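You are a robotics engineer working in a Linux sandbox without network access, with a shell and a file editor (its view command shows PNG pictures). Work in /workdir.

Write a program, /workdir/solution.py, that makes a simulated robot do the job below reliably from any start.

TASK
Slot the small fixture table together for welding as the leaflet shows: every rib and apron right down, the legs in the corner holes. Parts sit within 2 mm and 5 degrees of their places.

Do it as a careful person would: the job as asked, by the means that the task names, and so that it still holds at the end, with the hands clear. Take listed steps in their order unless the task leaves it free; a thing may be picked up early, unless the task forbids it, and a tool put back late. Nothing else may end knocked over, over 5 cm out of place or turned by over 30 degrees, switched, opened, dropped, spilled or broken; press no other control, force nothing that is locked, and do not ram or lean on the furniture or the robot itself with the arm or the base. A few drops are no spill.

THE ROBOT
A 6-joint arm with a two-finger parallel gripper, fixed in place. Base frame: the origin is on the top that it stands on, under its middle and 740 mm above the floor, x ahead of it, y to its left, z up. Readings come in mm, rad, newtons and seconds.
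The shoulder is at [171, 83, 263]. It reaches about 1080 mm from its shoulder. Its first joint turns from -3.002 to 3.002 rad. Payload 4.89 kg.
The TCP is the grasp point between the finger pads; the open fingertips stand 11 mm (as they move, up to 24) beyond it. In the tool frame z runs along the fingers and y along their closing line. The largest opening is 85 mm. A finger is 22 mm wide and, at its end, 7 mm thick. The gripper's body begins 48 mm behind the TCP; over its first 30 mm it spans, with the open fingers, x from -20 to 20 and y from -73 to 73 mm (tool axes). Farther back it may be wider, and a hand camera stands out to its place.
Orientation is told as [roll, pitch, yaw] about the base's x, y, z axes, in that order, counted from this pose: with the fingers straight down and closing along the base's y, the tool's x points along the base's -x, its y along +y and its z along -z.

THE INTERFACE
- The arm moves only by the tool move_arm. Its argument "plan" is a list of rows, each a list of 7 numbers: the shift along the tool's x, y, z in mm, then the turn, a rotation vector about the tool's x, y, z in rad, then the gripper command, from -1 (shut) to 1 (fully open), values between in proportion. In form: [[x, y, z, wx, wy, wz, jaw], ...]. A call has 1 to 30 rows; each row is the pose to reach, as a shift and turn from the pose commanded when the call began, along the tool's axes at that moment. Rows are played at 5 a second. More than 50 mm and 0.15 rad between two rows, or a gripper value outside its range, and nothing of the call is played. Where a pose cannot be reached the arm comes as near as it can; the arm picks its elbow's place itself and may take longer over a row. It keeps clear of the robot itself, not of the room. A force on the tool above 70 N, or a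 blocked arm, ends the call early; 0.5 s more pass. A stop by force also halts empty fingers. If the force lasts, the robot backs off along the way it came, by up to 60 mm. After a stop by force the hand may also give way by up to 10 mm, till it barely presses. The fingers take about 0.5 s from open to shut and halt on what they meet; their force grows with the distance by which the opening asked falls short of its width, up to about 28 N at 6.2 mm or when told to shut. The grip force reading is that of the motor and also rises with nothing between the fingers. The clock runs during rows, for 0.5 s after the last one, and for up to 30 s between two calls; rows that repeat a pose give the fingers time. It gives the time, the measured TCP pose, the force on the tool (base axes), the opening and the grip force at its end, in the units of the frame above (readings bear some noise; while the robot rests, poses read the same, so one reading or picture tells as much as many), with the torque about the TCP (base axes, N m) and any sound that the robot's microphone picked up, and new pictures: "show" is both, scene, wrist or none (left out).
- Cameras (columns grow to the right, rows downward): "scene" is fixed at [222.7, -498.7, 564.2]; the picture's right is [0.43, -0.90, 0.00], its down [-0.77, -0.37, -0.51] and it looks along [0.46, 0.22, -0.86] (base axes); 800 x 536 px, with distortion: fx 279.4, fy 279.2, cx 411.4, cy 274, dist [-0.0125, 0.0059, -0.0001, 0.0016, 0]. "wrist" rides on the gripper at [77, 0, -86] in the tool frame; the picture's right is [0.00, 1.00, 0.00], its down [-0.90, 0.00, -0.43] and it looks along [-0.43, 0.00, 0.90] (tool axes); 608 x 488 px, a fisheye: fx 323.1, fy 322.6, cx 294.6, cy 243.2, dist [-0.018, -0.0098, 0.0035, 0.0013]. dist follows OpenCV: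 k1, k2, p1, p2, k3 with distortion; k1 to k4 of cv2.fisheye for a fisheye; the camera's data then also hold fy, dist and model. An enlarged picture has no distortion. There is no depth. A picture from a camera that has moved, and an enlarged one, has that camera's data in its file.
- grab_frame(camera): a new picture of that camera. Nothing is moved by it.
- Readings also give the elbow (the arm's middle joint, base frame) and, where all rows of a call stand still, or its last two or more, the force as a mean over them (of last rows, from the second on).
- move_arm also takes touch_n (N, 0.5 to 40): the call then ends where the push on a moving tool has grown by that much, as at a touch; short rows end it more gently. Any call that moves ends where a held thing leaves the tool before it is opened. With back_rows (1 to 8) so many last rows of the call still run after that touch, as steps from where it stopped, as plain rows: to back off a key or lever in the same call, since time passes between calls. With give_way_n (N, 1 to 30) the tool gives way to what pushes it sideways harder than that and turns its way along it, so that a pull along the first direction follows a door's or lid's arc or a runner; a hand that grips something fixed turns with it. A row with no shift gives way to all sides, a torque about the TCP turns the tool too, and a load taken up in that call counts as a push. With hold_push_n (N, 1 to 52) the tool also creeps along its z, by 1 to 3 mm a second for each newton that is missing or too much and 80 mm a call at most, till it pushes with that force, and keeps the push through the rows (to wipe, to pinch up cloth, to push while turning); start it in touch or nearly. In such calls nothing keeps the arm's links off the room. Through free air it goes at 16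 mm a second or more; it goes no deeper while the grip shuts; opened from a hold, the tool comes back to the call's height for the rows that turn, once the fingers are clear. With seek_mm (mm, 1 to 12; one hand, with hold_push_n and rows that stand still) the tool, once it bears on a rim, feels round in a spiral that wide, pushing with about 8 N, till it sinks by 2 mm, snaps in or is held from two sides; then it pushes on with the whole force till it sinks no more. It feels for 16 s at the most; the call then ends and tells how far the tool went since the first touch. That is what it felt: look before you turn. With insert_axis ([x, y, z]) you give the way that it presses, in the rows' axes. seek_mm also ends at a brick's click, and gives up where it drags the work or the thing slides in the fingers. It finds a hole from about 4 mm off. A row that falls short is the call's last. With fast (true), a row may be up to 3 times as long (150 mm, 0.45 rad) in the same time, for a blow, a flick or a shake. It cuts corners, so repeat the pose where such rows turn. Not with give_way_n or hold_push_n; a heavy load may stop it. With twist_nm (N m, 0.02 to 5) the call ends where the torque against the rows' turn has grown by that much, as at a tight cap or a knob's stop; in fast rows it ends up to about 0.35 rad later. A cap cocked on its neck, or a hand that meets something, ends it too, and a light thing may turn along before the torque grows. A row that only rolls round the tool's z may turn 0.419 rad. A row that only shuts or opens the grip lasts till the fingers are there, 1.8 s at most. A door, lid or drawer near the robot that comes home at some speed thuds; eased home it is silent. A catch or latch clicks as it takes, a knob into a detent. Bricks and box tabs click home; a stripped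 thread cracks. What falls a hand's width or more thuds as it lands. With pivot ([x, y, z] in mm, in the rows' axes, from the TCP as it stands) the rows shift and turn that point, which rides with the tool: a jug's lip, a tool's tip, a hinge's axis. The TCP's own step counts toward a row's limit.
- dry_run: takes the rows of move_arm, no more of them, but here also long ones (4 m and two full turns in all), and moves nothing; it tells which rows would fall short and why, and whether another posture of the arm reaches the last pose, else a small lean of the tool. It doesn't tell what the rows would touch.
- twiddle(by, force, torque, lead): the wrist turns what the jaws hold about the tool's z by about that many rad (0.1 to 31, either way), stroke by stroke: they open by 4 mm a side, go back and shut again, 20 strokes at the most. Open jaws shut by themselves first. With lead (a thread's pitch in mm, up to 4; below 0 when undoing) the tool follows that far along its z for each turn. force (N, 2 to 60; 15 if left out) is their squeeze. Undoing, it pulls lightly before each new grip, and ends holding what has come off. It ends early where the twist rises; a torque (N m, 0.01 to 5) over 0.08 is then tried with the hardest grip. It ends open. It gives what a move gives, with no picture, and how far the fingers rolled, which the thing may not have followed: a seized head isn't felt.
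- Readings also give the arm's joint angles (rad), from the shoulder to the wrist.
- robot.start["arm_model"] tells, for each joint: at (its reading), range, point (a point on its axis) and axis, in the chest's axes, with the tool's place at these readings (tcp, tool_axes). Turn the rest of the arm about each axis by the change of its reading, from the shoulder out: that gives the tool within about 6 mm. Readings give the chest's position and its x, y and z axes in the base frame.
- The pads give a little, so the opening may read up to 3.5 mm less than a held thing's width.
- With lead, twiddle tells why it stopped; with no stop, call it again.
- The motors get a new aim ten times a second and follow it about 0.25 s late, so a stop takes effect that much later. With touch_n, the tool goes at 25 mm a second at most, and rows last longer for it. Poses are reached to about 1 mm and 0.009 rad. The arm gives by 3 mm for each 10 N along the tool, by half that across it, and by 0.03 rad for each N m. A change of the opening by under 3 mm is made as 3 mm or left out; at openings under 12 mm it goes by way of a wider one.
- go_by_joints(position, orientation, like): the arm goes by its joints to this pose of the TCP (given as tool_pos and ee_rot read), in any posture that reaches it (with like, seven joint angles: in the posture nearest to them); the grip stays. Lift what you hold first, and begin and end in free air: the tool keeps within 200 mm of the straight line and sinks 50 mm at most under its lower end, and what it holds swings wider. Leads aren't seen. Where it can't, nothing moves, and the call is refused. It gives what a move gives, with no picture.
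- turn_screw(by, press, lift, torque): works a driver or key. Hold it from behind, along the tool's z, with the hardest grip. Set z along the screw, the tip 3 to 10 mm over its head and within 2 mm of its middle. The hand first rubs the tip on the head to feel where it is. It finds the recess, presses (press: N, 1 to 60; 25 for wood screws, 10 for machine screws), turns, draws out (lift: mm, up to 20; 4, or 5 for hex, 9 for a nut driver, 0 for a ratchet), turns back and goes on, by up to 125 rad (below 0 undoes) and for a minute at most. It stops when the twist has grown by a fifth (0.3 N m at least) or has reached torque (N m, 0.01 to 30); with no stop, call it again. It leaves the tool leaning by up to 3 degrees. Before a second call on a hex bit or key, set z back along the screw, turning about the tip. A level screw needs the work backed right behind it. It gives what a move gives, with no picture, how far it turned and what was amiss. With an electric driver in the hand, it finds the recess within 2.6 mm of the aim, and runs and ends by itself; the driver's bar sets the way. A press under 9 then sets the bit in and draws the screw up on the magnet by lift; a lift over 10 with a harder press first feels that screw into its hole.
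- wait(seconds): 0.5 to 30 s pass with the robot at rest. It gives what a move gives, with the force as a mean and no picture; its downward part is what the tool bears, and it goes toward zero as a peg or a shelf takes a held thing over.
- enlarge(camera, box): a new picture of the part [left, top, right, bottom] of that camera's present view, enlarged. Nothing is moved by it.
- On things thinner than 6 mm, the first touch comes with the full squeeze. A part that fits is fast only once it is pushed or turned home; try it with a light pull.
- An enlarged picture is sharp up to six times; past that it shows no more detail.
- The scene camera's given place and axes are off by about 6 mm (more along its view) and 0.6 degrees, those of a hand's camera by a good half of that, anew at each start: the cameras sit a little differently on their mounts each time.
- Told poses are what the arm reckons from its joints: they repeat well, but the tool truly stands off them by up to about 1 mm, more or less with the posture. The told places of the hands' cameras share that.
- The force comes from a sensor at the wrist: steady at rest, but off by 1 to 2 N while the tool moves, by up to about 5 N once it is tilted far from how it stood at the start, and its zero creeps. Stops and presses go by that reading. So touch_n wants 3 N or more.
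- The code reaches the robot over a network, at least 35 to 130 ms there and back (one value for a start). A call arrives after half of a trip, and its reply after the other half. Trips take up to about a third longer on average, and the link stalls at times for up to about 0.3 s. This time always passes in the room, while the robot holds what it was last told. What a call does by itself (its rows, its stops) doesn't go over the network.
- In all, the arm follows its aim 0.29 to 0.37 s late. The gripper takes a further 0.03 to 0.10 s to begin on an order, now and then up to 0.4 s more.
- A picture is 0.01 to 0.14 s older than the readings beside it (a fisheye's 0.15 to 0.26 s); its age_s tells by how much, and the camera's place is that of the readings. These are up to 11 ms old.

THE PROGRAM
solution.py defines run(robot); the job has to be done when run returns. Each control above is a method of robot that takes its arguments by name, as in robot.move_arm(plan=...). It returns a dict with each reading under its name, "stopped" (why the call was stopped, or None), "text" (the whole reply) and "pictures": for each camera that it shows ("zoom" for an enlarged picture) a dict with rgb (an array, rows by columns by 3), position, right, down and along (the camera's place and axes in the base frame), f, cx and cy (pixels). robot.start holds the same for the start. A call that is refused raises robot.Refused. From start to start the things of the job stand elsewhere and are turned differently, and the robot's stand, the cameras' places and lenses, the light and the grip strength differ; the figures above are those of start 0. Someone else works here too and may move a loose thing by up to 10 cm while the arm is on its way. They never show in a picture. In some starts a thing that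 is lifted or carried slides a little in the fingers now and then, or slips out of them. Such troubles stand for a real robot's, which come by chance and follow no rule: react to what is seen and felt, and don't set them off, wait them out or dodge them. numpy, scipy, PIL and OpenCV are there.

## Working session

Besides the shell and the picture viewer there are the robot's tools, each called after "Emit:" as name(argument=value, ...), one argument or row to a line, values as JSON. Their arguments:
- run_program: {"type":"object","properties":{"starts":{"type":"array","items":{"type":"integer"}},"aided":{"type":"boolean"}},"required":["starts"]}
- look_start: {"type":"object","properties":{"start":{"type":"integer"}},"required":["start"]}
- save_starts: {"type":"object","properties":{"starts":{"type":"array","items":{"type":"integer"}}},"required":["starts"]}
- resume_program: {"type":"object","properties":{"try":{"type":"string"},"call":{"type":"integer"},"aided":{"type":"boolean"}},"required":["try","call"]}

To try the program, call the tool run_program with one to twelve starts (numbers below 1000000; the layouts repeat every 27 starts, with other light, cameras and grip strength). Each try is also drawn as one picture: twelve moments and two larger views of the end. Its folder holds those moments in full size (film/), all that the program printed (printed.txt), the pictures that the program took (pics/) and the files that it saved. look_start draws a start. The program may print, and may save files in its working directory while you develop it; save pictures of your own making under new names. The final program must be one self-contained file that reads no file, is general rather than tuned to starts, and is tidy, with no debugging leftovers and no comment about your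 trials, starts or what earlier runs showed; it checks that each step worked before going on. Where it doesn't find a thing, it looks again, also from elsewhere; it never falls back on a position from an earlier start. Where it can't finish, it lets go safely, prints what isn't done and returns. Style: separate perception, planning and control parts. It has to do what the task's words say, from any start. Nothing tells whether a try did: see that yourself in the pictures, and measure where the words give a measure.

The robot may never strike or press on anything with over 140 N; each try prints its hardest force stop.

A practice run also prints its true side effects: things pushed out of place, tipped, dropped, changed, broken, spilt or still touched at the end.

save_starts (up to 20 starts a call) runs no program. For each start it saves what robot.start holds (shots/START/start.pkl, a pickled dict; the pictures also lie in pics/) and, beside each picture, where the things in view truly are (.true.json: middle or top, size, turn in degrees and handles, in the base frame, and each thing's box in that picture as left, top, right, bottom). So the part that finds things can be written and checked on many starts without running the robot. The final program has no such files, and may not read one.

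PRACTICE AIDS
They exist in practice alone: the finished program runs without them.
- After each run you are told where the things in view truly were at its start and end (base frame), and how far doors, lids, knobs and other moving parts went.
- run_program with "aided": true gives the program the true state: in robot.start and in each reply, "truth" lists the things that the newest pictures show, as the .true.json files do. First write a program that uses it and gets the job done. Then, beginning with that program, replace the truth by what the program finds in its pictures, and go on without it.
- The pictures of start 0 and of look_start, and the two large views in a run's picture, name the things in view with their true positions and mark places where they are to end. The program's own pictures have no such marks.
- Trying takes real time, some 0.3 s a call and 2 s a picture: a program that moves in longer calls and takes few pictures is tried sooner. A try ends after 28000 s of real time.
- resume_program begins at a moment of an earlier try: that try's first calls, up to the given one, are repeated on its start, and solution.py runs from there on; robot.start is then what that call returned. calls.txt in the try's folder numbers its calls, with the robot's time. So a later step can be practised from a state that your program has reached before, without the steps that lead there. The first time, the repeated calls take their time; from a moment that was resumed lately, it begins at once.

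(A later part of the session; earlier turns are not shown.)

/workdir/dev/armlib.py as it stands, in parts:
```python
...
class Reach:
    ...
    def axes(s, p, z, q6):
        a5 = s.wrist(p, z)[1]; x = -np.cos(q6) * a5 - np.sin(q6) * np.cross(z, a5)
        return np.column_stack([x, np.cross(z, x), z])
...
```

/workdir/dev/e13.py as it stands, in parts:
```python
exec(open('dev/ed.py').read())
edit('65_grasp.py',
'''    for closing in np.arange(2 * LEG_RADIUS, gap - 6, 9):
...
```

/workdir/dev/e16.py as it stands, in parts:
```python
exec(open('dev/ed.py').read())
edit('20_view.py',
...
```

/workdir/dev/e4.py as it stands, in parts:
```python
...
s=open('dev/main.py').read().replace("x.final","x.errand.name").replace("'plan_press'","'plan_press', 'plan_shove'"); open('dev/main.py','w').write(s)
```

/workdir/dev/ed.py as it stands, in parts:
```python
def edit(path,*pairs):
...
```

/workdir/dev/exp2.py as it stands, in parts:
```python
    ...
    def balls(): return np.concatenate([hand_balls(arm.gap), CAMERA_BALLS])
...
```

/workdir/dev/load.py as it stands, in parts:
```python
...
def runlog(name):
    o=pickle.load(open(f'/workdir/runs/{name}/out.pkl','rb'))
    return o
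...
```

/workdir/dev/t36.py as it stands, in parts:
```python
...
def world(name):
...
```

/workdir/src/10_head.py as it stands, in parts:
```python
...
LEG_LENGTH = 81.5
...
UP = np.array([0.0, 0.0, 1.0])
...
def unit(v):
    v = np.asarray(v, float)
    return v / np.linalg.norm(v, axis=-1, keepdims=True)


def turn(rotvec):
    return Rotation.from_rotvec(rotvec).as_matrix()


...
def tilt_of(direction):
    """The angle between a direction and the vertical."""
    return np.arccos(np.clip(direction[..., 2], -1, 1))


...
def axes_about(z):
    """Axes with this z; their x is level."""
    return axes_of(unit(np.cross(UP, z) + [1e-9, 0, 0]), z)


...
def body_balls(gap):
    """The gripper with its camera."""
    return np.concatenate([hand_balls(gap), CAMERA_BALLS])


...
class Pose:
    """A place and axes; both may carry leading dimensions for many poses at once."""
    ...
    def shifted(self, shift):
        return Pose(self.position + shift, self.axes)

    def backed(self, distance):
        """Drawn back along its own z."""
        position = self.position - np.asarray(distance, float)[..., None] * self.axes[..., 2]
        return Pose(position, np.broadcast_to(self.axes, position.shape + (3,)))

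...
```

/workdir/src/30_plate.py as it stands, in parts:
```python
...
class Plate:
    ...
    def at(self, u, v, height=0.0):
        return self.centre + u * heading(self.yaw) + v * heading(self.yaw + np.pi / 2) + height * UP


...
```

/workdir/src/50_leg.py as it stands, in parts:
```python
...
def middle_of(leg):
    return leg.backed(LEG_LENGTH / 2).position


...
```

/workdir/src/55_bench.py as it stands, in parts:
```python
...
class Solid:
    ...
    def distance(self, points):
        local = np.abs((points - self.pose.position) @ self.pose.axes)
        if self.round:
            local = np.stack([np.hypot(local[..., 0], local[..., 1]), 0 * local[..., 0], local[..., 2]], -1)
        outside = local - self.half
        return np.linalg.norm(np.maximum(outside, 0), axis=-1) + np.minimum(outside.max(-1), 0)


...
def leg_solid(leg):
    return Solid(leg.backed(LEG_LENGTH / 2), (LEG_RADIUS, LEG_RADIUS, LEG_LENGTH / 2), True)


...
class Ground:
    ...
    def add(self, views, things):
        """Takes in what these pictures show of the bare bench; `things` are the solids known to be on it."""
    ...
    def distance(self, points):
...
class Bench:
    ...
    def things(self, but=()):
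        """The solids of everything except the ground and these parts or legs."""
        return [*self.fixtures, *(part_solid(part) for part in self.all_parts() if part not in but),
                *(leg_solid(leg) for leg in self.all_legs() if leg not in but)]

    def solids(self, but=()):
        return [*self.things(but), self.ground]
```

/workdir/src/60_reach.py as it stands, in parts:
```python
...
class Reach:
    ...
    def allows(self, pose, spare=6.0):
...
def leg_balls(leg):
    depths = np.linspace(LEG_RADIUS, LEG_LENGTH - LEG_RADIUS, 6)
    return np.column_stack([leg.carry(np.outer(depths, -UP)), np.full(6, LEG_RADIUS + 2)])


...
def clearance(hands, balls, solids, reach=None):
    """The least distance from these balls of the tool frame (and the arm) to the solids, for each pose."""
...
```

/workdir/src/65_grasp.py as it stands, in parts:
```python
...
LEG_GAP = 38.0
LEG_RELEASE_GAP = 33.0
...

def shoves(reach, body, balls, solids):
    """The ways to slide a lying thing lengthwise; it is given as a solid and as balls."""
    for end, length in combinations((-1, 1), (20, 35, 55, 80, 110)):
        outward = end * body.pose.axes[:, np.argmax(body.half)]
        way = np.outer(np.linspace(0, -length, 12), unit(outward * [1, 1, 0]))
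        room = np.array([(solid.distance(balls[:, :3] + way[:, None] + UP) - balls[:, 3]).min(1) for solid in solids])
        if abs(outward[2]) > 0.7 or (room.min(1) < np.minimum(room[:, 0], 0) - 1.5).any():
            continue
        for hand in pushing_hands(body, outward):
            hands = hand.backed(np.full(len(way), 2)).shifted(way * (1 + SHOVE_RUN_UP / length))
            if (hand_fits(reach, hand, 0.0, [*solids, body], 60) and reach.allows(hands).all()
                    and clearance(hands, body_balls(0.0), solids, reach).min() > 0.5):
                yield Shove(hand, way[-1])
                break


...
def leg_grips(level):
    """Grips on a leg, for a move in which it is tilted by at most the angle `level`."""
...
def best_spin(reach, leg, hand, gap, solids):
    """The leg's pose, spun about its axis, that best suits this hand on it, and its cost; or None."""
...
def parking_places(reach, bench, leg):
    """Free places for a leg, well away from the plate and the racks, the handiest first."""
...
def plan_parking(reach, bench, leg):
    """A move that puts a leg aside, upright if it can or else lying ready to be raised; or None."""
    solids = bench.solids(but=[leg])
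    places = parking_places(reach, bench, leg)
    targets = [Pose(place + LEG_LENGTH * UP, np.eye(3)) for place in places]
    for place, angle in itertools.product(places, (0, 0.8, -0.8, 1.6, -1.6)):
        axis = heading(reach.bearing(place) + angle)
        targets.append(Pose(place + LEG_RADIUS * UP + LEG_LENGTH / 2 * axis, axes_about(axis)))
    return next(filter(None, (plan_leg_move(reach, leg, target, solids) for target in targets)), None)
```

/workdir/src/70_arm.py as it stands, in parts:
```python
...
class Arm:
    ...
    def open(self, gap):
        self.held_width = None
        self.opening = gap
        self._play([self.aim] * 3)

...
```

View /workdir/runs/021_start123/film.png

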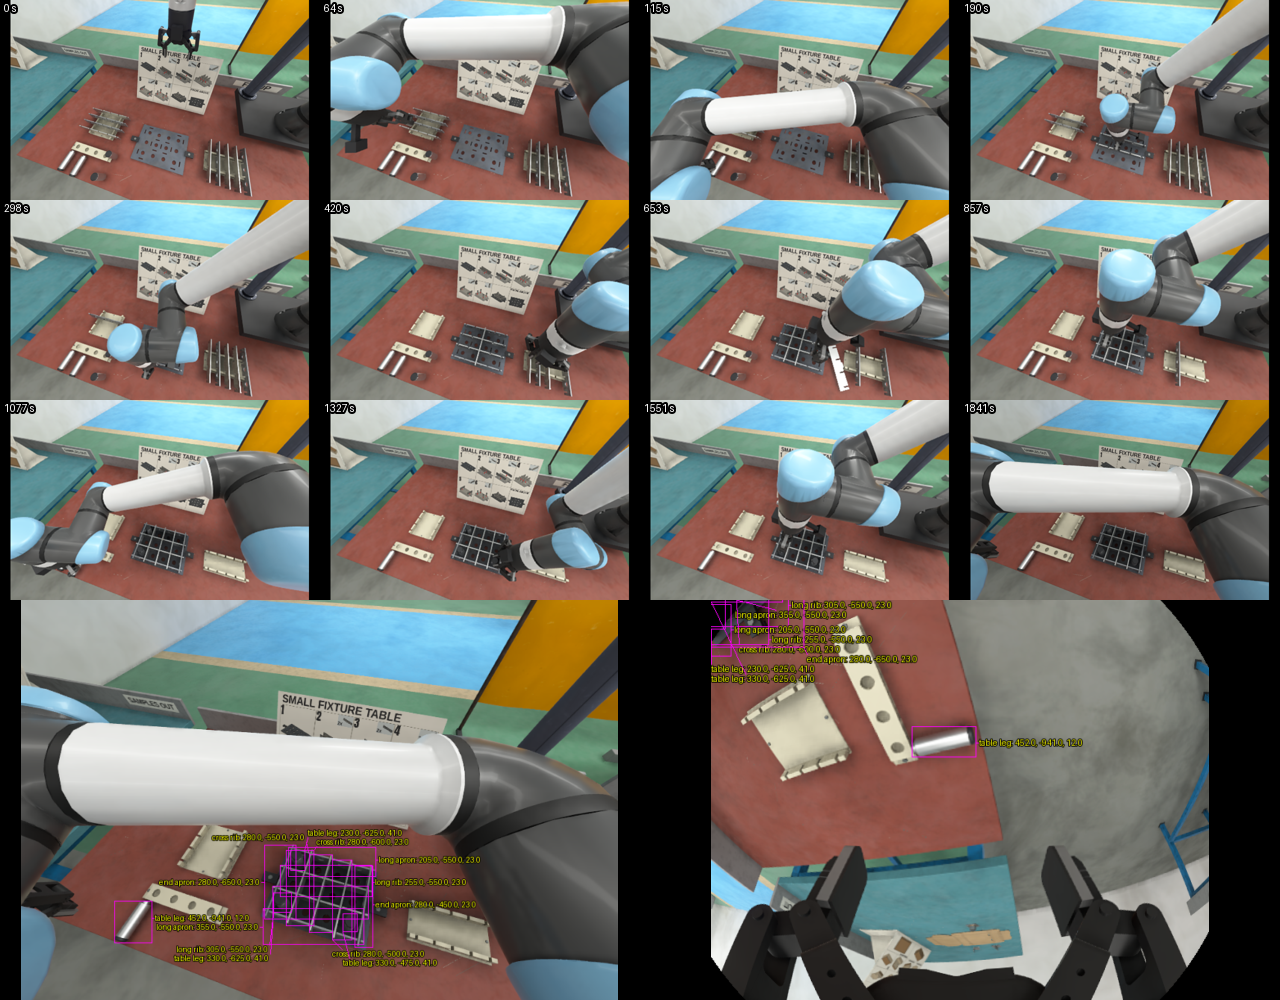

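```bash
cd /workdir && cat > dev/t48.py <<'EOF'
__name__='x'; exec(open('dev/t36.py').read())
o,R,B=world('021_start123'); B.legs=[]
print(R.shoulder,R.upper_arm,R.forearm,R.side_offset,R.wrist_length,R.hand_length)
L=Pose(np.array([494.2,-941.3,12.3]),axes_about(unit([1,0,0.])))
S=B.solids()
spins=np.outer(np.radians(np.arange(0,360,5)),UP); legs=L@Pose(np.zeros_like(spins),turn(spins))
out=[]
for g in leg_grips(np.pi/2):
    H=legs@g.hand
    u=(H.axes[:,2,2]<-0.3)&R.allows(H)
    if not u.any(): continue
    c=clearance(H[u],body_balls(38),S,R); k=np.argmax(c); h=H[u][k]
    out.append((round(c[k],1),g.hand.position.round(),h.axes[:,2].round(2),h.axes[:,1].round(2),R.allows(h.backed(45)),R.allows(h.shifted(60*UP),2),round(g.cost,2)))
out.sort(key=lambda x:-x[0])
for x in out[:14]: print(*x)
EOF
python dev/t48.py; python - <<'EOF'
import json,glob,numpy as np
for d in sorted(glob.glob('/workdir/shots/*'),key=lambda s:int(s.split('/')[-1])):
    f=glob.glob(d+'/pics/*scene*.true.json')
    T=json.load(open(f[0])); T=T if isinstance(T,list) else T.get('things',T)
    print(d.split('/')[-1],[(t['centre'][:2],t.get('tilt'),t['yaw']) if t.get('tilt') else round(np.hypot(t['centre'][0]-60,t['centre'][1])) for t in T if 'leg' in t['name']])
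EOF
```

```text
[ 60.1   0.2 263.1] 425.06952452118634 391.99132483799195 134.02831999999995 99.98693 242.03615999999997
-0.3 [-21.  -0. -68.] [-0.   -0.42 -0.91] [ 0.    0.91 -0.42] True True 2.19
-0.3 [ 21.  -0. -68.] [-0.   -0.42 -0.91] [-0.   -0.91  0.42] True True 2.19
-0.7 [-21.  -0. -36.] [ 0.5  -0.3  -0.81] [ 0.    0.94 -0.34] True True 2.31
-0.7 [-21.  -0. -44.] [ 0.5  -0.3  -0.81] [ 0.    0.94 -0.34] True True 1.69
-0.7 [ 21.  -0. -36.] [ 0.5  -0.3  -0.81] [-0.   -0.94  0.34] True True 2.31
-0.7 [ 21.  -0. -44.] [ 0.5  -0.3  -0.81] [-0.   -0.94  0.34] True True 1.69
-0.8 [-20.  -0. -63.] [ 0.26 -0.33 -0.91] [ 0.    0.94 -0.34] True True 2.33
-0.8 [ 20.  -0. -63.] [ 0.26 -0.33 -0.91] [-0.   -0.94  0.34] True True 2.33
-1.1 [ 19.  -0. -43.] [ 0.71 -0.24 -0.66] [-0.   -0.94  0.34] True True 1.94
-1.1 [ 19.  -0. -51.] [ 0.71 -0.24 -0.66] [-0.   -0.94  0.34] True True 2.06
-2.2 [-21.  -0. -32.] [-0.   -0.5  -0.87] [ 0.    0.87 -0.5 ] True True 0.9
-2.2 [-21.  -0. -40.] [-0.   -0.5  -0.87] [ 0.    0.87 -0.5 ] True True 0.62
-2.2 [-21.  -0. -48.] [-0.   -0.5  -0.87] [ 0.    0.87 -0.5 ] True True 1.0
-2.2 [-21.  -0. -58.] [-0.   -0.5  -0.87] [ 0.    0.87 -0.5 ] True True 1.48
0 [939, 827, 768, 757]
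1 [945, 827, ([381.0, -639.0], 40, -41.0), 607]
2 [960, 827, 888, 702]
3 [1008, 999, 892, 764]
4 [1012, 1044, 907, 785]
5 [([501.0, -846.0], 90, 91.0), 890, 764, 643]
6 [([417.0, -953.0], 90, 174.0), 925, 730, 774]
7 [1022, 949, 831, 663]
8 [963, 975, 848, 705]
9 [([464.0, -952.0], 90, 13.0), 988, 881, 757]
10 [963, 954, 739, 675]
11 [950, 749, 805, 679]
12 [1005, 934, 866, 776]
13 [1003, 889, 904, 735]
14 [999, 945, 819, 743]
15 [([452.0, -941.0], 90, -90.0), ([456.0, -876.0], 90, -90.0), 853, 808]
16 [941, 827, 818, 658]
17 [936, 896, 712, 701]
18 [([500.0, -863.0], 90, -92.0), 860, 787, 694]
19 [930, 870, 898, 795]
20 [933, 898, 806, 684]
21 [971, 903, 872, 827]
22 [989, 898, 935, 723]
23 [1039, 935, 780, 839]
24 [992, 951, 805, 707]
25 [1003, 927, 872, 853]
26 [1009, 946, 903, 753]
27 [939, 827, 768, 757]
28 [945, 827, ([381.0, -639.0], 40, -41.0), 607]
29 [960, 827, 888, 702]
```

```bash
cd /workdir && ls runs | tr '\n' ' '; f=$(ls -d runs/019_* | head -1); grep -n -A26 "^def leg_grips" $f/solution.py; for r in runs/*start15 runs/*start42; do echo $r; tail -2 $r/printed.txt; grep -E "plan_park|plan_leg" $r/trace.txt | cut -c1-200; done
```

```text
003_start12 004_start12 005_start12 006_start12 007_start1 007_start15 007_start20 007_start24 007_start5 007_start6 008_start7 009_start33 009_start34 010_start29 010_start30 010_start32 010_start34 010_start36 010_start37 010_start43 010_start44 010_start46 010_start47 011_start30 012_start30 013_start28 013_start30 013_start32 013_start33 013_start36 013_start42 013_start43 013_start45 014_start27 014_start29 014_start31 014_start34 014_start35 014_start37 014_start38 014_start39 014_start40 014_start41 014_start44 014_start46 015_start0 015_start31 015_start35 016_start31 016_start34 016_start35 016_start37 016_start38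 016_start41 016_start44 016_start46 017_start31 017_start34 017_start37 017_start38 017_start40 017_start41 017_start44 017_start46 018_start100 018_start101 018_start102 018_start103 018_start104 018_start105 018_start106 018_start107 019_start100 019_start103 019_start106 019_start107 019_start108 019_start109 019_start110 019_start111 020_start109 020_start112 020_start113 020_start114 020_start115 020_start116 020_start117 020_start118 020_start119 020_start120 021_start113 021_start118 021_start119 021_start121 021_start122 021_start123 021_start124 021_start125 1629:def leg_grips(level):
1630-    """Grips on a leg, for a move in which it is tilted by at most the angle `level`."""
1631-    depths = np.arange(3.0, LEG_LENGTH - SPIGOT_HEIGHT)
1632-    tip = fingertip(2 * LEG_RADIUS)
1633-    for slant in np.radians(np.arange(-135, 136, 15)):
1634-        axes = hand_axes(0, slant)
1635-        for depth, overlap in combinations((10, 16, 24, 32, 40, 48), (-3, 0, 3, 8, 13)):
1636-            hand = Pose(-depth * UP - (tip - overlap) * axes[:, 2], axes)
1637-            x, _, z = hand.inverse().carry(np.outer(depths, -UP)).T
1638-            touching = depths[(np.abs(x) < PAD_WIDTH / 2) & (z < tip) & (z > tip - 36)]
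1639-            if len(touching) >= 8:
1640-                weakness = (12 + np.sin(level) * abs(touching.mean() - 39)) / len(touching)
1641-                if weakness < 2.6:
1642-                    yield Grip(hand, LEG_GAP, 2 * LEG_RADIUS, weakness)
1643-
1644-
1645-def best_spin(reach, leg, hand, gap, solids):
1646-    """The leg's pose, spun about its axis, that best suits this hand on it, and its cost; or None."""
1647-    spins = np.outer(np.radians(np.arange(0, 360, 7.5)), UP)
1648-    legs = leg @ Pose(np.zeros_like(spins), turn(spins))
1649-    hands = legs @ hand
1650-    usable = (hands.axes[:, 2, 2] < -0.45) & reach.allows(hands) & reach.allows(hands.backed(APPROACH))
1651-    usable &= reach.allows(hands.shifted(60 * UP), 2)
1652-    if usable.any():
1653-        usable[usable] = clearance(hands[usable], body_balls(2 * LEG_RADIUS)[::2], solids) > 1
1654-    if not usable.any():
1655-        return None
runs/007_start15
runs/013_start42
The table is slotted together.
 221   555 plan_leg_move (Grip(P[-0.  -0.  -4.9] z[ 0.  0. -1.]), P[ 381.4 -743.2   81.8], P[ 330.2 -626.5   82. ]) [0.4s]
 243   603 plan_leg_move (Grip(P[-0.  -0.  -4.9] z[ 0.  0. -1.]), P[ 464.3 -751.5   81.9], P[ 230.2 -626.5   82. ]) [0.4s]
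 273   683 plan_leg_move None [1.0s]
 277   694 plan_leg_move None [0.6s]
 281   704 plan_leg_move None [1.0s]
 281   704 plan_leg_move None [0.9s]
 281   704 plan_leg_move (Grip(P[-20.4  -0.  -45.5] z[0.97 0.   0.26]), P[ 496.3 -877.2   13. ], P[ 462.5 -362.7   12.5]) [0.5s]
 281   704 plan_parking (Grip(P[-20.4  -0.  -45.5] z[0.97 0.   0.26]), P[ 496.3 -877.2   13. ], P[ 462.5 -362.7   12.5]) [2.5s]
 311   785 plan_leg_move None [0.4s]
 315   798 plan_leg_move (Grip(P[-12.1  -0.   -3.1] z[ 0.5   0.   -0.87]), P[ 467.3 -359.7   12.8], P[ 330.2 -476.5   82. ]) [1.3s]
 340   863 plan_leg_move None [0.4s]
 344   873 plan_leg_move None [0.5s]
 344   873 plan_leg_move None [0.5s]
 344   873 plan_leg_move None [0.5s]
 344   873 plan_leg_move None [0.5s]
 344   873 plan_leg_move None [0.5s]
 344   873 plan_leg_move None [0.5s]
 344   873 plan_leg_move None [0.4s]
 344   873 plan_leg_move None [0.4s]
 344   873 plan_leg_move None [0.4s]
 344   873 plan_leg_move None [0.4s]
 344   873 plan_leg_move None [0.4s]
 344   873 plan_leg_move None [0.4s]
 344   873 plan_leg_move (Grip(P[-20.9  -0.  -60.1] z[0.87 0.   0.5 ]), P[ 491.1 -954.1   13.1], P[ 462.5 -362.7   12.5]) [0.5s]
 344   873 plan_parking (Grip(P[-20.9  -0.  -60.1] z[0.87 0.   0.5 ]), P[ 491.1 -954.1   13.1], P[ 462.5 -362.7   12.5]) [6.1s]
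 367   931 plan_leg_move (Grip(P[-10.6  -0.   -5.7] z[ 0.5   0.   -0.87]), P[ 470.8 -356.9   13.2], P[ 230.2 -476.5   82. ]) [1.1s]grep: runs/007_start15/trace.txt: No such file or directory
```

```bash
cd /workdir && f=runs/019_start100; sed -n '/^def plan_leg_move/,/^class Setback/p' $f/solution.py | head -70; grep -n -i "skew" $f/solution.py | head -20
```

```text
def plan_leg_move(reach, leg, target, solids, skew=0.0):
    """The best grip to take a leg and set it down at `target`, and both poses as spun for it; or None.

    With `skew`, the fingers shut askew on a lying leg and so turn it about its middle first.
    """
    middle = leg.backed(LEG_LENGTH / 2)
    turned = Pose(middle.position, turn(UP * skew) @ middle.axes).backed(-LEG_LENGTH / 2)
    gap = LEG_GAP + 28 * abs(skew)
    tilts = tilt_of(np.array([leg.axes[:, 2], target.axes[:, 2]]))

    def least_cost(grip):
        return grip.cost + np.abs(tilt_of(-grip.hand.axes[:, 2]) - tilts).sum()

    best, lowest = None, np.inf
    for grip in sorted(leg_grips(min(tilts.max(), np.pi / 2)), key=least_cost):
        if least_cost(grip) + 0.3 >= lowest:
            break
        if clearance(turned @ grip.hand, body_balls(gap), [leg_solid(leg)]) < 2:
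            continue
        pick = best_spin(reach, turned, grip.hand, gap, solids)
        place = pick and best_spin(reach, target, grip.hand, LEG_GAP - 5, solids)
        if place and grip.cost + pick[1] + place[1] < lowest:
            best, lowest = (Grip(grip.hand, gap, grip.width), pick[0], place[0]), grip.cost + pick[1] + place[1]
    return best


def parking_places(reach, bench, leg):
    """Free places for a leg, well away from the plate and the racks, the handiest first."""
    places = bench.ground.open_places(62)
    room = np.min([solid.distance(places + 20 * UP) for solid in bench.things(but=[leg])], 0)
    cost = (np.abs(np.linalg.norm((places - reach.shoulder)[:, :2], axis=1) - 560) - 2 * np.minimum(room, 130)
            + 0.3 * np.linalg.norm(places - leg.position, axis=1))
    return places[best_apart(places, (cost.max(initial=0) + 1 - cost) * (room > 65), 100, 4)]


def plan_parking(reach, bench, leg):
    """A move that puts a leg aside, upright if it can or else lying ready to be raised; or None."""
    solids = bench.solids(but=[leg])
    places = parking_places(reach, bench, leg)
    for place in places[:2]:
        if plan := plan_leg_move(reach, leg, Pose(place + LEG_LENGTH * UP, np.eye(3)), solids):
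            return plan
    for skew in (0, -0.3, 0.3, -0.6, 0.6) if tilt_of(leg.axes[:, 2]) > 1.2 else (0,):
        for place, angle in itertools.product(places[:2], (0, 0.8, -0.8, 1.6, -1.6)):
            axis = heading(reach.bearing(place) + angle)
            target = Pose(place + LEG_RADIUS * UP + LEG_LENGTH / 2 * axis, axes_about(axis))
            if plan := plan_leg_move(reach, leg, target, solids, skew):
                return plan
    return None


# ======================================================================================
# Control: the arm and the hand camera
# ======================================================================================

class Setback(Exception):
1493:    for along, lean, skew, gap in combinations(np.unique([offsets, -offsets]), (0, -0.25, 0.25, -0.5, 0.5),
1497:        axes = turn([skew, 0, 0]) @ hand_axes(0, lean)
1498:        sink = THICKNESS / 2 - PAD_WIDTH / 2 * abs(np.sin(lean)) + width / 2 * abs(np.sin(skew))
1500:        cost = abs(along) / 50 + abs(lean) + 2 * abs(skew) + (58 - gap) / 25
1665:def plan_leg_move(reach, leg, target, solids, skew=0.0):
1668:    With `skew`, the fingers shut askew on a lying leg and so turn it about its middle first.
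1671:    turned = Pose(middle.position, turn(UP * skew) @ middle.axes).backed(-LEG_LENGTH / 2)
1672:    gap = LEG_GAP + 28 * abs(skew)
1707:    for skew in (0, -0.3, 0.3, -0.6, 0.6) if tilt_of(leg.axes[:, 2]) > 1.2 else (0,):
1711:            if plan := plan_leg_move(reach, leg, target, solids, skew):
```

```bash
cd /workdir && cat > dev/e17.py <<'EOF'
exec(open('dev/ed.py').read())
edit('65_grasp.py',
('def plan_leg_move(', 'def parking_places('),
'''def plan_leg_move(reach, leg, target, solids, skew=0.0):
    """The best grip to take a leg and set it down at `target`, and both poses as spun for it; or None.

    With `skew`, the fingers shut askew on a lying leg and so turn it about its middle first.
    """
    turned = Pose(middle_of(leg), turn(UP * skew) @ leg.axes).backed(-LEG_LENGTH / 2)
    if skew and not has_room(np.array([leg_balls(leg), leg_balls(turned)]), solids):
        return None
    gap = LEG_GAP + 28 * abs(skew)
    tilts = tilt_of(np.array([leg.axes[:, 2], target.axes[:, 2]]))

    def least_cost(grip):
        return grip.cost + np.abs(tilt_of(-grip.hand.axes[:, 2]) - tilts).sum()

    best, lowest = None, np.inf
    for grip in sorted(leg_grips(min(tilts.max(), np.pi / 2)), key=least_cost):
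        if least_cost(grip) + 0.3 >= lowest:
            break
        if clearance(turned @ grip.hand, body_balls(gap), [leg_solid(leg)]) < 2:
            continue
        pick = best_spin(reach, turned, grip.hand, gap, solids)
        place = pick and best_spin(reach, target, grip.hand, LEG_RELEASE_GAP, solids)
        if place and grip.cost + pick[1] + place[1] < lowest:
            best, lowest = (replace(grip, gap=gap), pick[0], place[0]), grip.cost + pick[1] + place[1]
    return best


''',
'''    return next(filter(None, (plan_leg_move(reach, leg, target, solids) for target in targets)), None)
''',
'''    skews = (0, -0.3, 0.3, -0.6, 0.6) if tilt_of(leg.axes[:, 2]) > 1.2 else (0,)
    plans = (plan_leg_move(reach, leg, target, solids, skew) for skew in skews for target in targets)
    return next(filter(None, plans), None)
''',
'''def shoves(reach, body, balls, solids):''',
'''def has_room(track, solids):
    """Whether a lying thing can slide on; `track` holds its balls as they are now and at each later stage."""
    room = np.array([(solid.distance(track[..., :3] + UP) - track[..., 3]).min(1) for solid in solids])
    return (room.min(1) >= np.minimum(room[:, 0], 0) - 1.5).all()


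def shoves(reach, body, balls, solids):''',
'''        room = np.array([(solid.distance(balls[:, :3] + way[:, None] + UP) - balls[:, 3]).min(1) for solid in solids])
        if abs(outward[2]) > 0.7 or (room.min(1) < np.minimum(room[:, 0], 0) - 1.5).any():
''',
'''        if abs(outward[2]) > 0.7 or not has_room(balls + np.pad(way, ((0, 0), (0, 1)))[:, None], solids):
''')
EOF
cat dev/ed.py; grep -n -A3 "^def middle_of" src/*.py; python dev/e17.py; sed -n '/^def plan_leg_move/,/^def parking_places/p' src/65_grasp.py | tail -8
cat > dev/t49.py <<'EOF'
__name__='x'; exec(open('dev/t36.py').read())
o,R,B=world('021_start123'); B.legs=[]
B.ground.add([at(o,n) for n in (39,41,43,45,536,538)],B.things()+[leg_solid(Pose(np.array([494.2,-941.3,12.3]),axes_about(unit([1,0,0.])))),leg_solid(Pose(np.array([497.2,-876.3,12.3]),axes_about(unit([1,0,0.]))))])
for d in ([0,0,0],[2,-2,0],[-2,-4,0],[0,-15,0],[0,-30,0]):
    L=Pose(np.array([494.2,-941.3,12.3])+d,axes_about(unit([1,0,0.])))
    t=time.time(); p=plan_parking(R,B,L); print(p and (p[0].hand.position.round(),p[0].hand.axes[:,2].round(2),p[0].gap,p[1].position.round(),(p[1]@p[0].hand).axes[:,2].round(2),p[2].position.round()),time.time()-t)
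EOF
python dev/t49.py
```

```text
def edit(path,*pairs):
    s=open('/workdir/src/'+path).read()
    for a,b in zip(pairs[::2],pairs[1::2]):
        if isinstance(a,tuple):
            i=s.index(a[0]); j=s.index(a[1],i+1) if a[1] else len(s); s=s[:i]+b+s[j:]
        else:
            assert s.count(a)==1,(s.count(a),a); s=s.replace(a,b)
    open('/workdir/src/'+path,'w').write(s)
src/50_leg.py:129:def middle_of(leg):
src/50_leg.py-130-    return leg.backed(LEG_LENGTH / 2).position
src/50_leg.py-131-
src/50_leg.py-132-
        pick = best_spin(reach, turned, grip.hand, gap, solids)
        place = pick and best_spin(reach, target, grip.hand, LEG_RELEASE_GAP, solids)
        if place and grip.cost + pick[1] + place[1] < lowest:
            best, lowest = (replace(grip, gap=gap), pick[0], place[0]), grip.cost + pick[1] + place[1]
    return best


def parking_places(reach, bench, leg):
(array([ 19.,  -0., -43.]), array([-0.71,  0.  ,  0.71]), 46.4, array([ 492., -953.,   12.]), array([ 0.65, -0.3 , -0.7 ]), array([ 474., -416.,   12.])) 6.530867576599121
(array([ 19.,  -0., -43.]), array([-0.71,  0.  ,  0.71]), 46.4, array([ 494., -955.,   12.]), array([ 0.65, -0.3 , -0.7 ]), array([ 474., -416.,   12.])) 6.183159589767456
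(array([ 19.,  -0., -43.]), array([-0.71,  0.  ,  0.71]), 46.4, array([ 490., -957.,   12.]), array([ 0.65, -0.3 , -0.7 ]), array([ 474., -416.,   12.])) 6.2675769329071045
(array([-18.,  -0., -59.]), array([0.87, 0.  , 0.5 ]), 54.8, array([ 487., -979.,   12.]), array([ 0.35, -0.38, -0.86]), array([ 461., -445.,   12.])) 14.189728498458862
(array([ 17.,  -0., -49.]), array([-0.71,  0.  ,  0.71]), 54.8, array([ 487., -994.,   12.]), array([ 0.53, -0.48, -0.7 ]), array([ 474., -416.,   12.])) 13.49661660194397
```

```bash
cd /workdir && grep -E "DROP|SETBACK|STOP|plan_park|plan_leg_sh|surest_|lower|fit_seated.* 0\.[0-4]" runs/021_start125/trace.txt | tail -42 | cut -c1-150
```

```text
 827  2019 fit_seated_part long rib d[-0.08  0.04 -0.11] r[ 0. -0. -1.] 0.69 [0.1s]
 829  2021 fit_seated_part long rib d[-0.01  0.02  0.23] r[ 0. -1.  0.] 0.62 [0.1s]
 831  2024 fit_seated_part long apron d[-0.35 -0.11  0.27] r[-1.  2.  0.] 0.58 [0.1s]
 834  2033 fit_seated_part long apron d[0.13 0.09 0.26] r[ 0.  0. -0.] 0.59 [0.1s]
 836  2038 fit_seated_part cross rib d[-0.02 -0.01  0.47] r[-1. -2. -0.] 0.71 [0.1s]
 840  2042 fit_seated_part cross rib d[ 0.36  0.01 -1.52] r[ 1.  6. -0.] 0.63 [0.1s]
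 840  2042 SETBACK a cross rib is not down in its place [ 329.7 -287.5  184.8]
 859  2088 fit_seated_part long rib d[ 0.02  0.03 -0.01] r[ 0. -1.  0.] 0.57 [0.1s]
 861  2090 fit_seated_part long apron d[-0.3  -0.08  0.24] r[-1.  3. -0.] 0.60 [0.1s]
 864  2100 fit_seated_part long apron d[0.11 0.07 0.45] r[ 0. -0. -0.] 0.59 [0.1s]
 870  2108 fit_seated_part end apron d[0.54 0.11 0.24] r[ 3.  4. -0.] 0.53 [0.1s]
 872  2111 fit_seated_part end apron d[-0.27 -0.28  0.17] r[-5. -2. -0.] 0.90 [0.1s]
 878  2123 SETBACK no part that is wanted lies where it can be grasped [ 553.  -212.2  152.2]
1102  2779 fit_seated_part long rib d[-0.2  -0.02  0.02] r[-0. -0. -0.] 0.66 [0.1s]
1104  2780 fit_seated_part long rib d[0.15 0.   0.06] r[-0. -1.  0.] 0.57 [0.1s]
1109  2792 fit_seated_part long apron d[0.19 0.05 0.18] r[ 0.  0. -0.] 0.58 [0.1s]
1111  2797 fit_seated_part cross rib d[ 0.01 -0.01  0.81] r[-2. -1. -0.] 0.73 [0.1s]
1115  2801 fit_seated_part end apron d[ 0.49  0.08 -0.33] r[ 3.  4. -0.] 0.53 [0.1s]
1117  2804 fit_seated_part end apron d[-0.11 -0.3   0.1 ] r[-5. -2. -0.] 0.89 [0.1s]
1121  2811 SETBACK no part that is wanted lies where it can be grasped [ 284.2 -387.9  219.6]
1356  3472 fit_seated_part long rib d[-0.14  0.04 -0.14] r[ 1.  1. -1.] 0.68 [0.1s]
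1358  3474 fit_seated_part long rib d[0.04 0.01 0.27] r[-0. -1.  0.] 0.58 [0.1s]
1363  3486 fit_seated_part long apron d[0.28 0.04 0.19] r[ 0.  0. -0.] 0.58 [0.1s]
1365  3491 fit_seated_part cross rib d[ 0.21 -0.01  0.61] r[-2. -1.  0.] 0.74 [0.1s]
1367  3493 fit_seated_part cross rib d[-0.65 -0.06  0.27] r[-2. -5. -0.] 0.68 [0.1s]
1369  3495 fit_seated_part end apron d[0.67 0.12 0.34] r[ 3.  3. -0.] 0.52 [0.1s]
1371  3498 fit_seated_part end apron d[-0.01 -0.38  0.49] r[-6. -2. -0.] 0.88 [0.1s]
1375  3505 SETBACK no part that is wanted lies where it can be grasped [ 284.5 -387.1  216.8]
1612  4171 fit_seated_part long rib d[-0.12  0.01  0.21] r[-0. -1.  0.] 0.58 [0.1s]
1614  4174 fit_seated_part long apron d[-0.56 -0.12  0.36] r[-2.  2.  0.] 0.58 [0.1s]
1617  4183 fit_seated_part long apron d[0.05 0.04 0.35] r[-0.  0. -0.] 0.59 [0.1s]
1619  4188 fit_seated_part cross rib d[ 0.19 -0.02  0.64] r[-3. -1. -0.] 0.74 [0.1s]
1623  4192 fit_seated_part end apron d[ 0.38  0.1  -0.06] r[ 3.  4. -0.] 0.54 [0.1s]
1625  4195 fit_seated_part end apron d[-0.15 -0.35  0.43] r[-5. -2. -0.] 0.89 [0.1s]
1629  4202 SETBACK no part that is wanted lies where it can be grasped [ 285.7 -389.   218.8]
1857  4861 fit_seated_part long rib d[-0.38  0.01 -0.09] r[-0.  1. -0.] 0.66 [0.1s]
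1859  4863 fit_seated_part long rib d[-0.11 -0.    0.11] r[ 0. -1.  0.] 0.58 [0.1s]
1864  4874 fit_seated_part long apron d[0.02 0.05 0.29] r[ 0.  0. -0.] 0.57 [0.1s]
1866  4879 fit_seated_part cross rib d[ 0.22 -0.02  0.56] r[-2. -1. -0.] 0.72 [0.1s]
1870  4883 fit_seated_part end apron d[0.53 0.12 0.51] r[ 3.  3. -0.] 0.53 [0.1s]
1872  4886 fit_seated_part end apron d[-0.34 -0.32  0.2 ] r[-5. -2. -0.] 0.88 [0.1s]
1876  4893 SETBACK no part that is wanted lies where it can be grasped [ 285.9 -388.5  217. ]
```

```bash
cd /workdir && for s in 118 122; do grep -E "DROP|SETBACK|STOP" runs/021_start$s/trace.txt | head -14| cut -c1-150; echo; done
```

```text
  93   250 DROP advance_part/seat_part/slot_in 19 22
  94   256 STOP advance_part/seat_part/slot_in stopped in row 27: the held thing left the tool; the commanded pose is now the measured one
  94   256 SETBACK the held thing slipped in or out of the fingers [ 406.  -506.3   71.2]
 295   772 DROP advance_leg/set_leg/bring_leg 8 20
 296   777 SETBACK the held thing slipped in or out of the fingers [ 369.4 -553.9  177. ]
 436  1128 DROP advance_leg/set_leg/bring_leg 16 19
 437  1134 SETBACK the held thing slipped in or out of the fingers [ 278.9 -570.5  143.4]
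1004  2616 SETBACK no leg was found [ 142.3 -511.4  169. ]
1142  2956 SETBACK no leg was found [ 376.5 -501.8  222.6]
1285  3324 SETBACK no leg was found [ 376.7 -502.   223.4]
1429  3686 SETBACK no leg was found [ 376.3 -501.3  223.8]
1559  4004 SETBACK a cross rib is not down in its place [ 329.1 -388.2  187.8]
1827  4749 SETBACK no leg was found [ 376.  -501.5  222.8]
1967  5102 SETBACK no leg was found [ 375.3 -501.6  223.9]

 230   581 DROP advance_leg/set_leg/bring_leg 13 26
 231   586 SETBACK the held thing slipped in or out of the fingers [ 381.7 -675.2  129.6]
 317   804 DROP advance_leg/set_leg/bring_leg 2 19
 318   807 SETBACK the held thing slipped in or out of the fingers [ 384.5 -705.9   98.1]
 388   977 DROP advance_leg/set_leg/bring_leg 8 20
 389   981 SETBACK the held thing slipped in or out of the fingers [ 363.3 -581.   182. ]
 815  1987 SETBACK no leg was found [ 310.3 -444.5  143.3]
 973  2356 SETBACK no leg was found [ 374.8 -501.   223. ]
1119  2701 SETBACK no leg was found [ 373.4 -498.8  219.9]
1259  3018 SETBACK no leg was found [ 373.3 -499.3  220.4]
1400  3343 SETBACK no leg was found [ 372.9 -499.   220.7]
1550  3685 SETBACK no leg was found [ 372.8 -499.5  221.4]
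1692  4011 SETBACK no leg was found [ 372.4 -499.6  222.4]
1845  4361 SETBACK no leg was found [ 372.3 -499.7  222.9]
```

```bash
cd /workdir && grep -E "DROP|SETBACK|STOP|plan_park|plan_leg_sh|surest_|lower|find_legs" runs/021_start125/trace.txt | awk '$1>280 && $1<830' | cut -c1-190; python -c "
exec(open('dev/load.py').read())
o=runlog('021_start125'); last=None
for e in o['log'][280:830]:
    L=sorted((tuple(t['centre']),t.get('tilt'),t['yaw']) for t in e.get('truth') or [] if 'leg' in t['name'])
    new=[l for l in L if l[0] not in (last or set())]
    last=(last or set())|{l[0] for l in L}
    if new and e['call']!='move_arm': print(e['n'],new)
" | head -30
```

```text
 290   734 surest_leg P[ 460.9 -846.8   81.9] -> P[ 461.2 -847.    81.4] [0. 0. 1.] [1.2s]
 302   772 lower -0.67 [0.0s]
 313   795 surest_leg P[ 505.5 -778.9   81.5] -> P[ 505.5 -779.    81.3] [0. 0. 1.] [1.2s]
 319   808 DROP advance_leg/set_leg/bring_leg 10 20
 320   813 SETBACK the held thing slipped in or out of the fingers [ 415.3 -561.4  123.5]
 331   838 find_legs ((P[ 482.6 -577.3   81.9], 0.82), (P[ 384.2 -623.    81.9], 0.82), (P[ 489.4 -518.3   12.5], 0.74), (P[ 248.1 -425.1   25.9], 0.48), (P[ 263.1 -432.7   45.8], 0.39), (P[
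 335   847 surest_leg P[ 489.4 -518.3   12.5] -> P[ 490.7 -518.3   13. ] [0.6  0.8  0.01] [1.2s]
 358   891 surest_leg P[ 384.1 -623.1   81.6] -> P[ 384.1 -622.9   81.6] [0. 0. 1.] [1.1s]
 367   917 lower 0.46 [0.0s]
 380   940 surest_leg P[ 490.7 -518.3   13. ] -> P[ 490.3 -518.8   12.7] [ 0.6   0.8  -0.01] [1.2s]
 384   949 surest_leg P[ 480.4 -575.6   81.9] -> P[ 482.2 -577.2   82.3] [0. 0. 1.] [1.2s]
 390   963 DROP advance_leg/set_leg/bring_leg 13 19
 391   969 SETBACK the held thing slipped in or out of the fingers [ 293.1 -483.5  142.2]
 402   994 find_legs ((P[ 259.8 -312.5   34.6], 0.44), (P[ 380.6 -476.4   81.5], 0.40), (P[ 245.7 -307.9   12.5], 0.38), (P[ 333.4 -407.3  112.2], 0.37), (P[ 390.4 -332.3   12.5], 0.35), (P[
 406  1004 surest_leg P[ 245.7 -307.9   12.5] -> None None [1.1s]
 406  1004 surest_among_ribs 1 None None [0.0s]
 410  1013 surest_leg P[ 333.4 -407.3  112.2] -> None None [1.1s]
 410  1013 surest_among_ribs 1 None None [0.0s]
 414  1022 surest_leg P[ 390.4 -332.3   12.5] -> None None [1.3s]
 414  1022 surest_among_ribs 1 None None [0.0s]
 418  1029 surest_leg P[ 398.3 -308.    12.5] -> None None [1.2s]
 418  1029 surest_among_ribs 1 None None [0.0s]
 424  1046 surest_among_ribs 25 None None [1.0s]
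 435  1083 find_legs ((P[ 262.4 -756.1   12.5], 0.70), (P[ 462.7 -847.    81.6], 0.70), (P[ 294.6 -296.5   82.5], 0.45), (P[ 276.3 -515.7   21.4], 0.41), (P[ 313.5 -424.    12.5], 0.41), (P[
 439  1098 surest_leg P[ 262.4 -756.1   12.5] -> P[ 262.5 -753.7   15.5] [-1.   -0.09 -0.  ] [1.0s]
 467  1155 surest_leg P[ 461.2 -847.    81.4] -> P[ 461.1 -847.1   81.9] [0. 0. 1.] [1.4s]
 473  1169 DROP advance_leg/set_leg/bring_leg 16 20
 474  1175 SETBACK the held thing slipped in or out of the fingers [ 281.  -469.7  143.8]
 485  1201 find_legs ((P[ 325.7 -629.    12.5], 0.71), (P[ 378.1 -474.4   83.5], 0.42), (P[ 311.8 -439.1  124.2], 0.42), (P[ 301.  -452.9   92.3], 0.40), (P[ 397.3 -462.9   45.8], 0.38), (P[
 489  1212 surest_leg P[ 325.7 -629.    12.5] -> None None [1.3s]
 493  1221 surest_leg P[ 311.8 -439.1  124.2] -> None None [1.1s]
 493  1221 surest_among_ribs 1 None None [0.0s]
 497  1229 surest_leg P[ 301.  -452.9   92.3] -> None None [1.2s]
 497  1229 surest_among_ribs 1 None None [0.0s]
 501  1237 surest_leg P[ 397.3 -462.9   45.8] -> None None [1.2s]
 501  1237 surest_among_ribs 1 None None [0.0s]
 505  1246 surest_leg P[ 243.5 -364.8   12.5] -> None None [1.2s]
 505  1246 surest_among_ribs 1 None None [0.0s]
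 511  1262 surest_among_ribs 25 None None [1.0s]
 521  1295 find_legs ((P[ 328.4 -627.5   12.5], 0.70), (P[ 300.5 -292.4   87.1], 0.49), (P[ 417.7 -424.4   12.5], 0.49), (P[ 294.8 -429.6  112. ], 0.48), (P[ 279.5 -515.5   19.5], 0.43), (P[
 525  1310 surest_leg P[ 328.4 -627.5   12.5] -> P[ 327.3 -628.4   12.3] [ 0.29 -0.96 -0.  ] [1.1s]
 553  1366 surest_leg P[ 490.3 -518.8   12.7] -> P[ 490.7 -519.1   11.8] [ 0.6   0.8  -0.01] [1.3s]
 564  1397 lower -4.23 [0.0s]
 571  1410 surest_leg P[ 280.5 -475.9   82. ] -> None None [1.2s]
 571  1410 surest_among_ribs 1 None None [0.0s]
 571  1410 SETBACK a leg is not down in its hole [ 309.  -458.8  181.1]
 580  1432 find_legs ((P[ 335.1 -392.2  129.8], 0.52), (P[ 378.9 -474.2   83.3], 0.46), (P[ 288.4 -361.6  126.9], 0.46), (P[ 279.  -388.9  110.3], 0.40), (P[ 358.7 -331.    71.5], 0.36), (P[
 584  1443 surest_leg P[ 335.1 -392.2  129.8] -> None None [1.1s]
 584  1443 surest_among_ribs 1 None None [0.0s]
 588  1450 surest_leg P[ 288.4 -361.6  126.9] -> None None [1.2s]
 588  1450 surest_among_ribs 1 None None [0.0s]
 592  1458 surest_leg P[ 279.  -388.9  110.3] -> None None [1.2s]
 592  1458 surest_among_ribs 1 None None [0.0s]
 596  1466 surest_leg P[ 358.7 -331.    71.5] -> None None [1.2s]
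 596  1466 surest_among_ribs 1 None None [0.0s]
 600  1475 surest_leg P[ 282.1 -483.3   12.5] -> None None [1.4s]
 600  1475 surest_among_ribs 1 None None [0.0s]
 604  1484 surest_leg P[ 262.9 -309.2   34.8] -> None None [1.3s]
 604  1484 surest_among_ribs 1 None None [0.0s]
 608  1494 surest_leg P[ 340.  -484.4   12.5] -> None None [1.4s]
 608  1494 surest_among_ribs 1 None None [0.0s]
 614  1507 surest_among_ribs 25 P[ 256.5 -454.    77.7] [-0.4   0.26  0.88] [1.2s]
 618  1532 surest_leg P[ 256.5 -454.    77.7] -> None None [1.5s]
 618  1532 surest_among_ribs 1 P[ 257.7 -455.5   77.2] [-0.37  0.27  0.89] [0.0s]
 645  1578 surest_leg P[ 257.7 -455.5   77.2] -> None None [1.4s]
 645  1578 surest_among_ribs 1 P[ 257.8 -455.3   78. ] [-0.37  0.27  0.89] [0.0s]
 656  1608 lower 0.08 [0.0s]
 669  1632 surest_leg P[ 262.5 -753.7   15.5] -> P[ 261.6 -753.7   14.6] [-1.   -0.09 -0.01] [1.2s]
 673  1642 surest_leg P[ 327.3 -628.4   12.3] -> P[ 327.6 -628.    12.3] [ 0.29 -0.96 -0.01] [1.2s]
 683  1685 SEEK advance_leg/set_leg/lower None
 683  1685 lower 4.75 [0.0s]
 690  1699 surest_leg P[ 380.3 -325.8   82. ] -> None None [1.2s]
 690  1699 surest_among_ribs 1 None None [0.0s]
 690  1699 SETBACK a leg is not down in its hole [ 412.1 -317.5  178.2]
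 699  1722 find_legs ((P[ 388.5 -501.6   54.4], 0.52), (P[ 271.7 -456.8   60.4], 0.51), (P[ 290.2 -404.6   79. ], 0.40), (P[ 377.4 -452.2   91.7], 0.39), (P[ 437.4 -424.9  108.9], 0.36), (P[
 703  1733 surest_leg P[ 388.5 -501.6   54.4] -> None None [1.1s]
 707  1742 surest_leg P[ 271.7 -456.8   60.4] -> None None [1.1s]
 707  1742 surest_among_ribs 1 None None [0.0s]
 711  1750 surest_leg P[ 290.2 -404.6   79. ] -> None None [1.2s]
 711  1750 surest_among_ribs 1 None None [0.0s]
 715  1758 surest_leg P[ 377.4 -452.2   91.7] -> None None [1.1s]
 715  1758 surest_among_ribs 1 None None [0.0s]
 719  1766 surest_leg P[ 437.4 -424.9  108.9] -> None None [1.0s]
 719  1766 surest_among_ribs 1 None None [0.0s]
 723  1774 surest_leg P[ 269.5 -363.7   54.4] -> None None [1.2s]
 723  1774 surest_among_ribs 1 None None [0.0s]
 727  1783 surest_leg P[ 247.7 -519.5   22.5] -> None None [1.1s]
 731  1793 surest_leg P[ 270.8 -314.    56. ] -> None None [1.2s]
 731  1793 surest_among_ribs 1 None None [0.0s]
 737  1806 surest_among_ribs 25 P[ 397.  -346.8   81.6] [ 0.22 -0.3   0.93] [1.1s]
 741  1827 surest_leg P[ 397.  -346.8   81.6] -> P[ 397.3 -347.3   81.7] [ 0.22 -0.29  0.93] [1.4s]
 768  1878 surest_leg P[ 397.3 -347.3   81.7] -> P[ 397.2 -346.9   81.1] [ 0.21 -0.29  0.93] [1.4s]
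 779  1910 lower 0.78 [0.0s]
 792  1934 surest_leg P[ 261.6 -753.7   14.6] -> P[ 261.8 -753.6   15.4] [-1.   -0.09  0.  ] [1.1s]
 792  1934 plan_parking None [8.3s]
 792  1934 plan_leg_shove None [0.1s]
 792  1934 SETBACK a leg cannot be grasped where it is [ 283.3 -719.7  144.8]
 822  1999 surest_leg P[ 261.8 -753.6   15.4] -> P[ 262.1 -753.9   14.5] [-1.   -0.09 -0.01] [1.2s]
 822  1999 plan_parking None [7.0s]
 822  1999 plan_leg_shove None [0.1s]
 822  1999 SETBACK a leg cannot be grasped where it is [ 300.4 -719.7  144.5]
680 [((381.0, -329.0, 105.0), 7, 88.0)]
```

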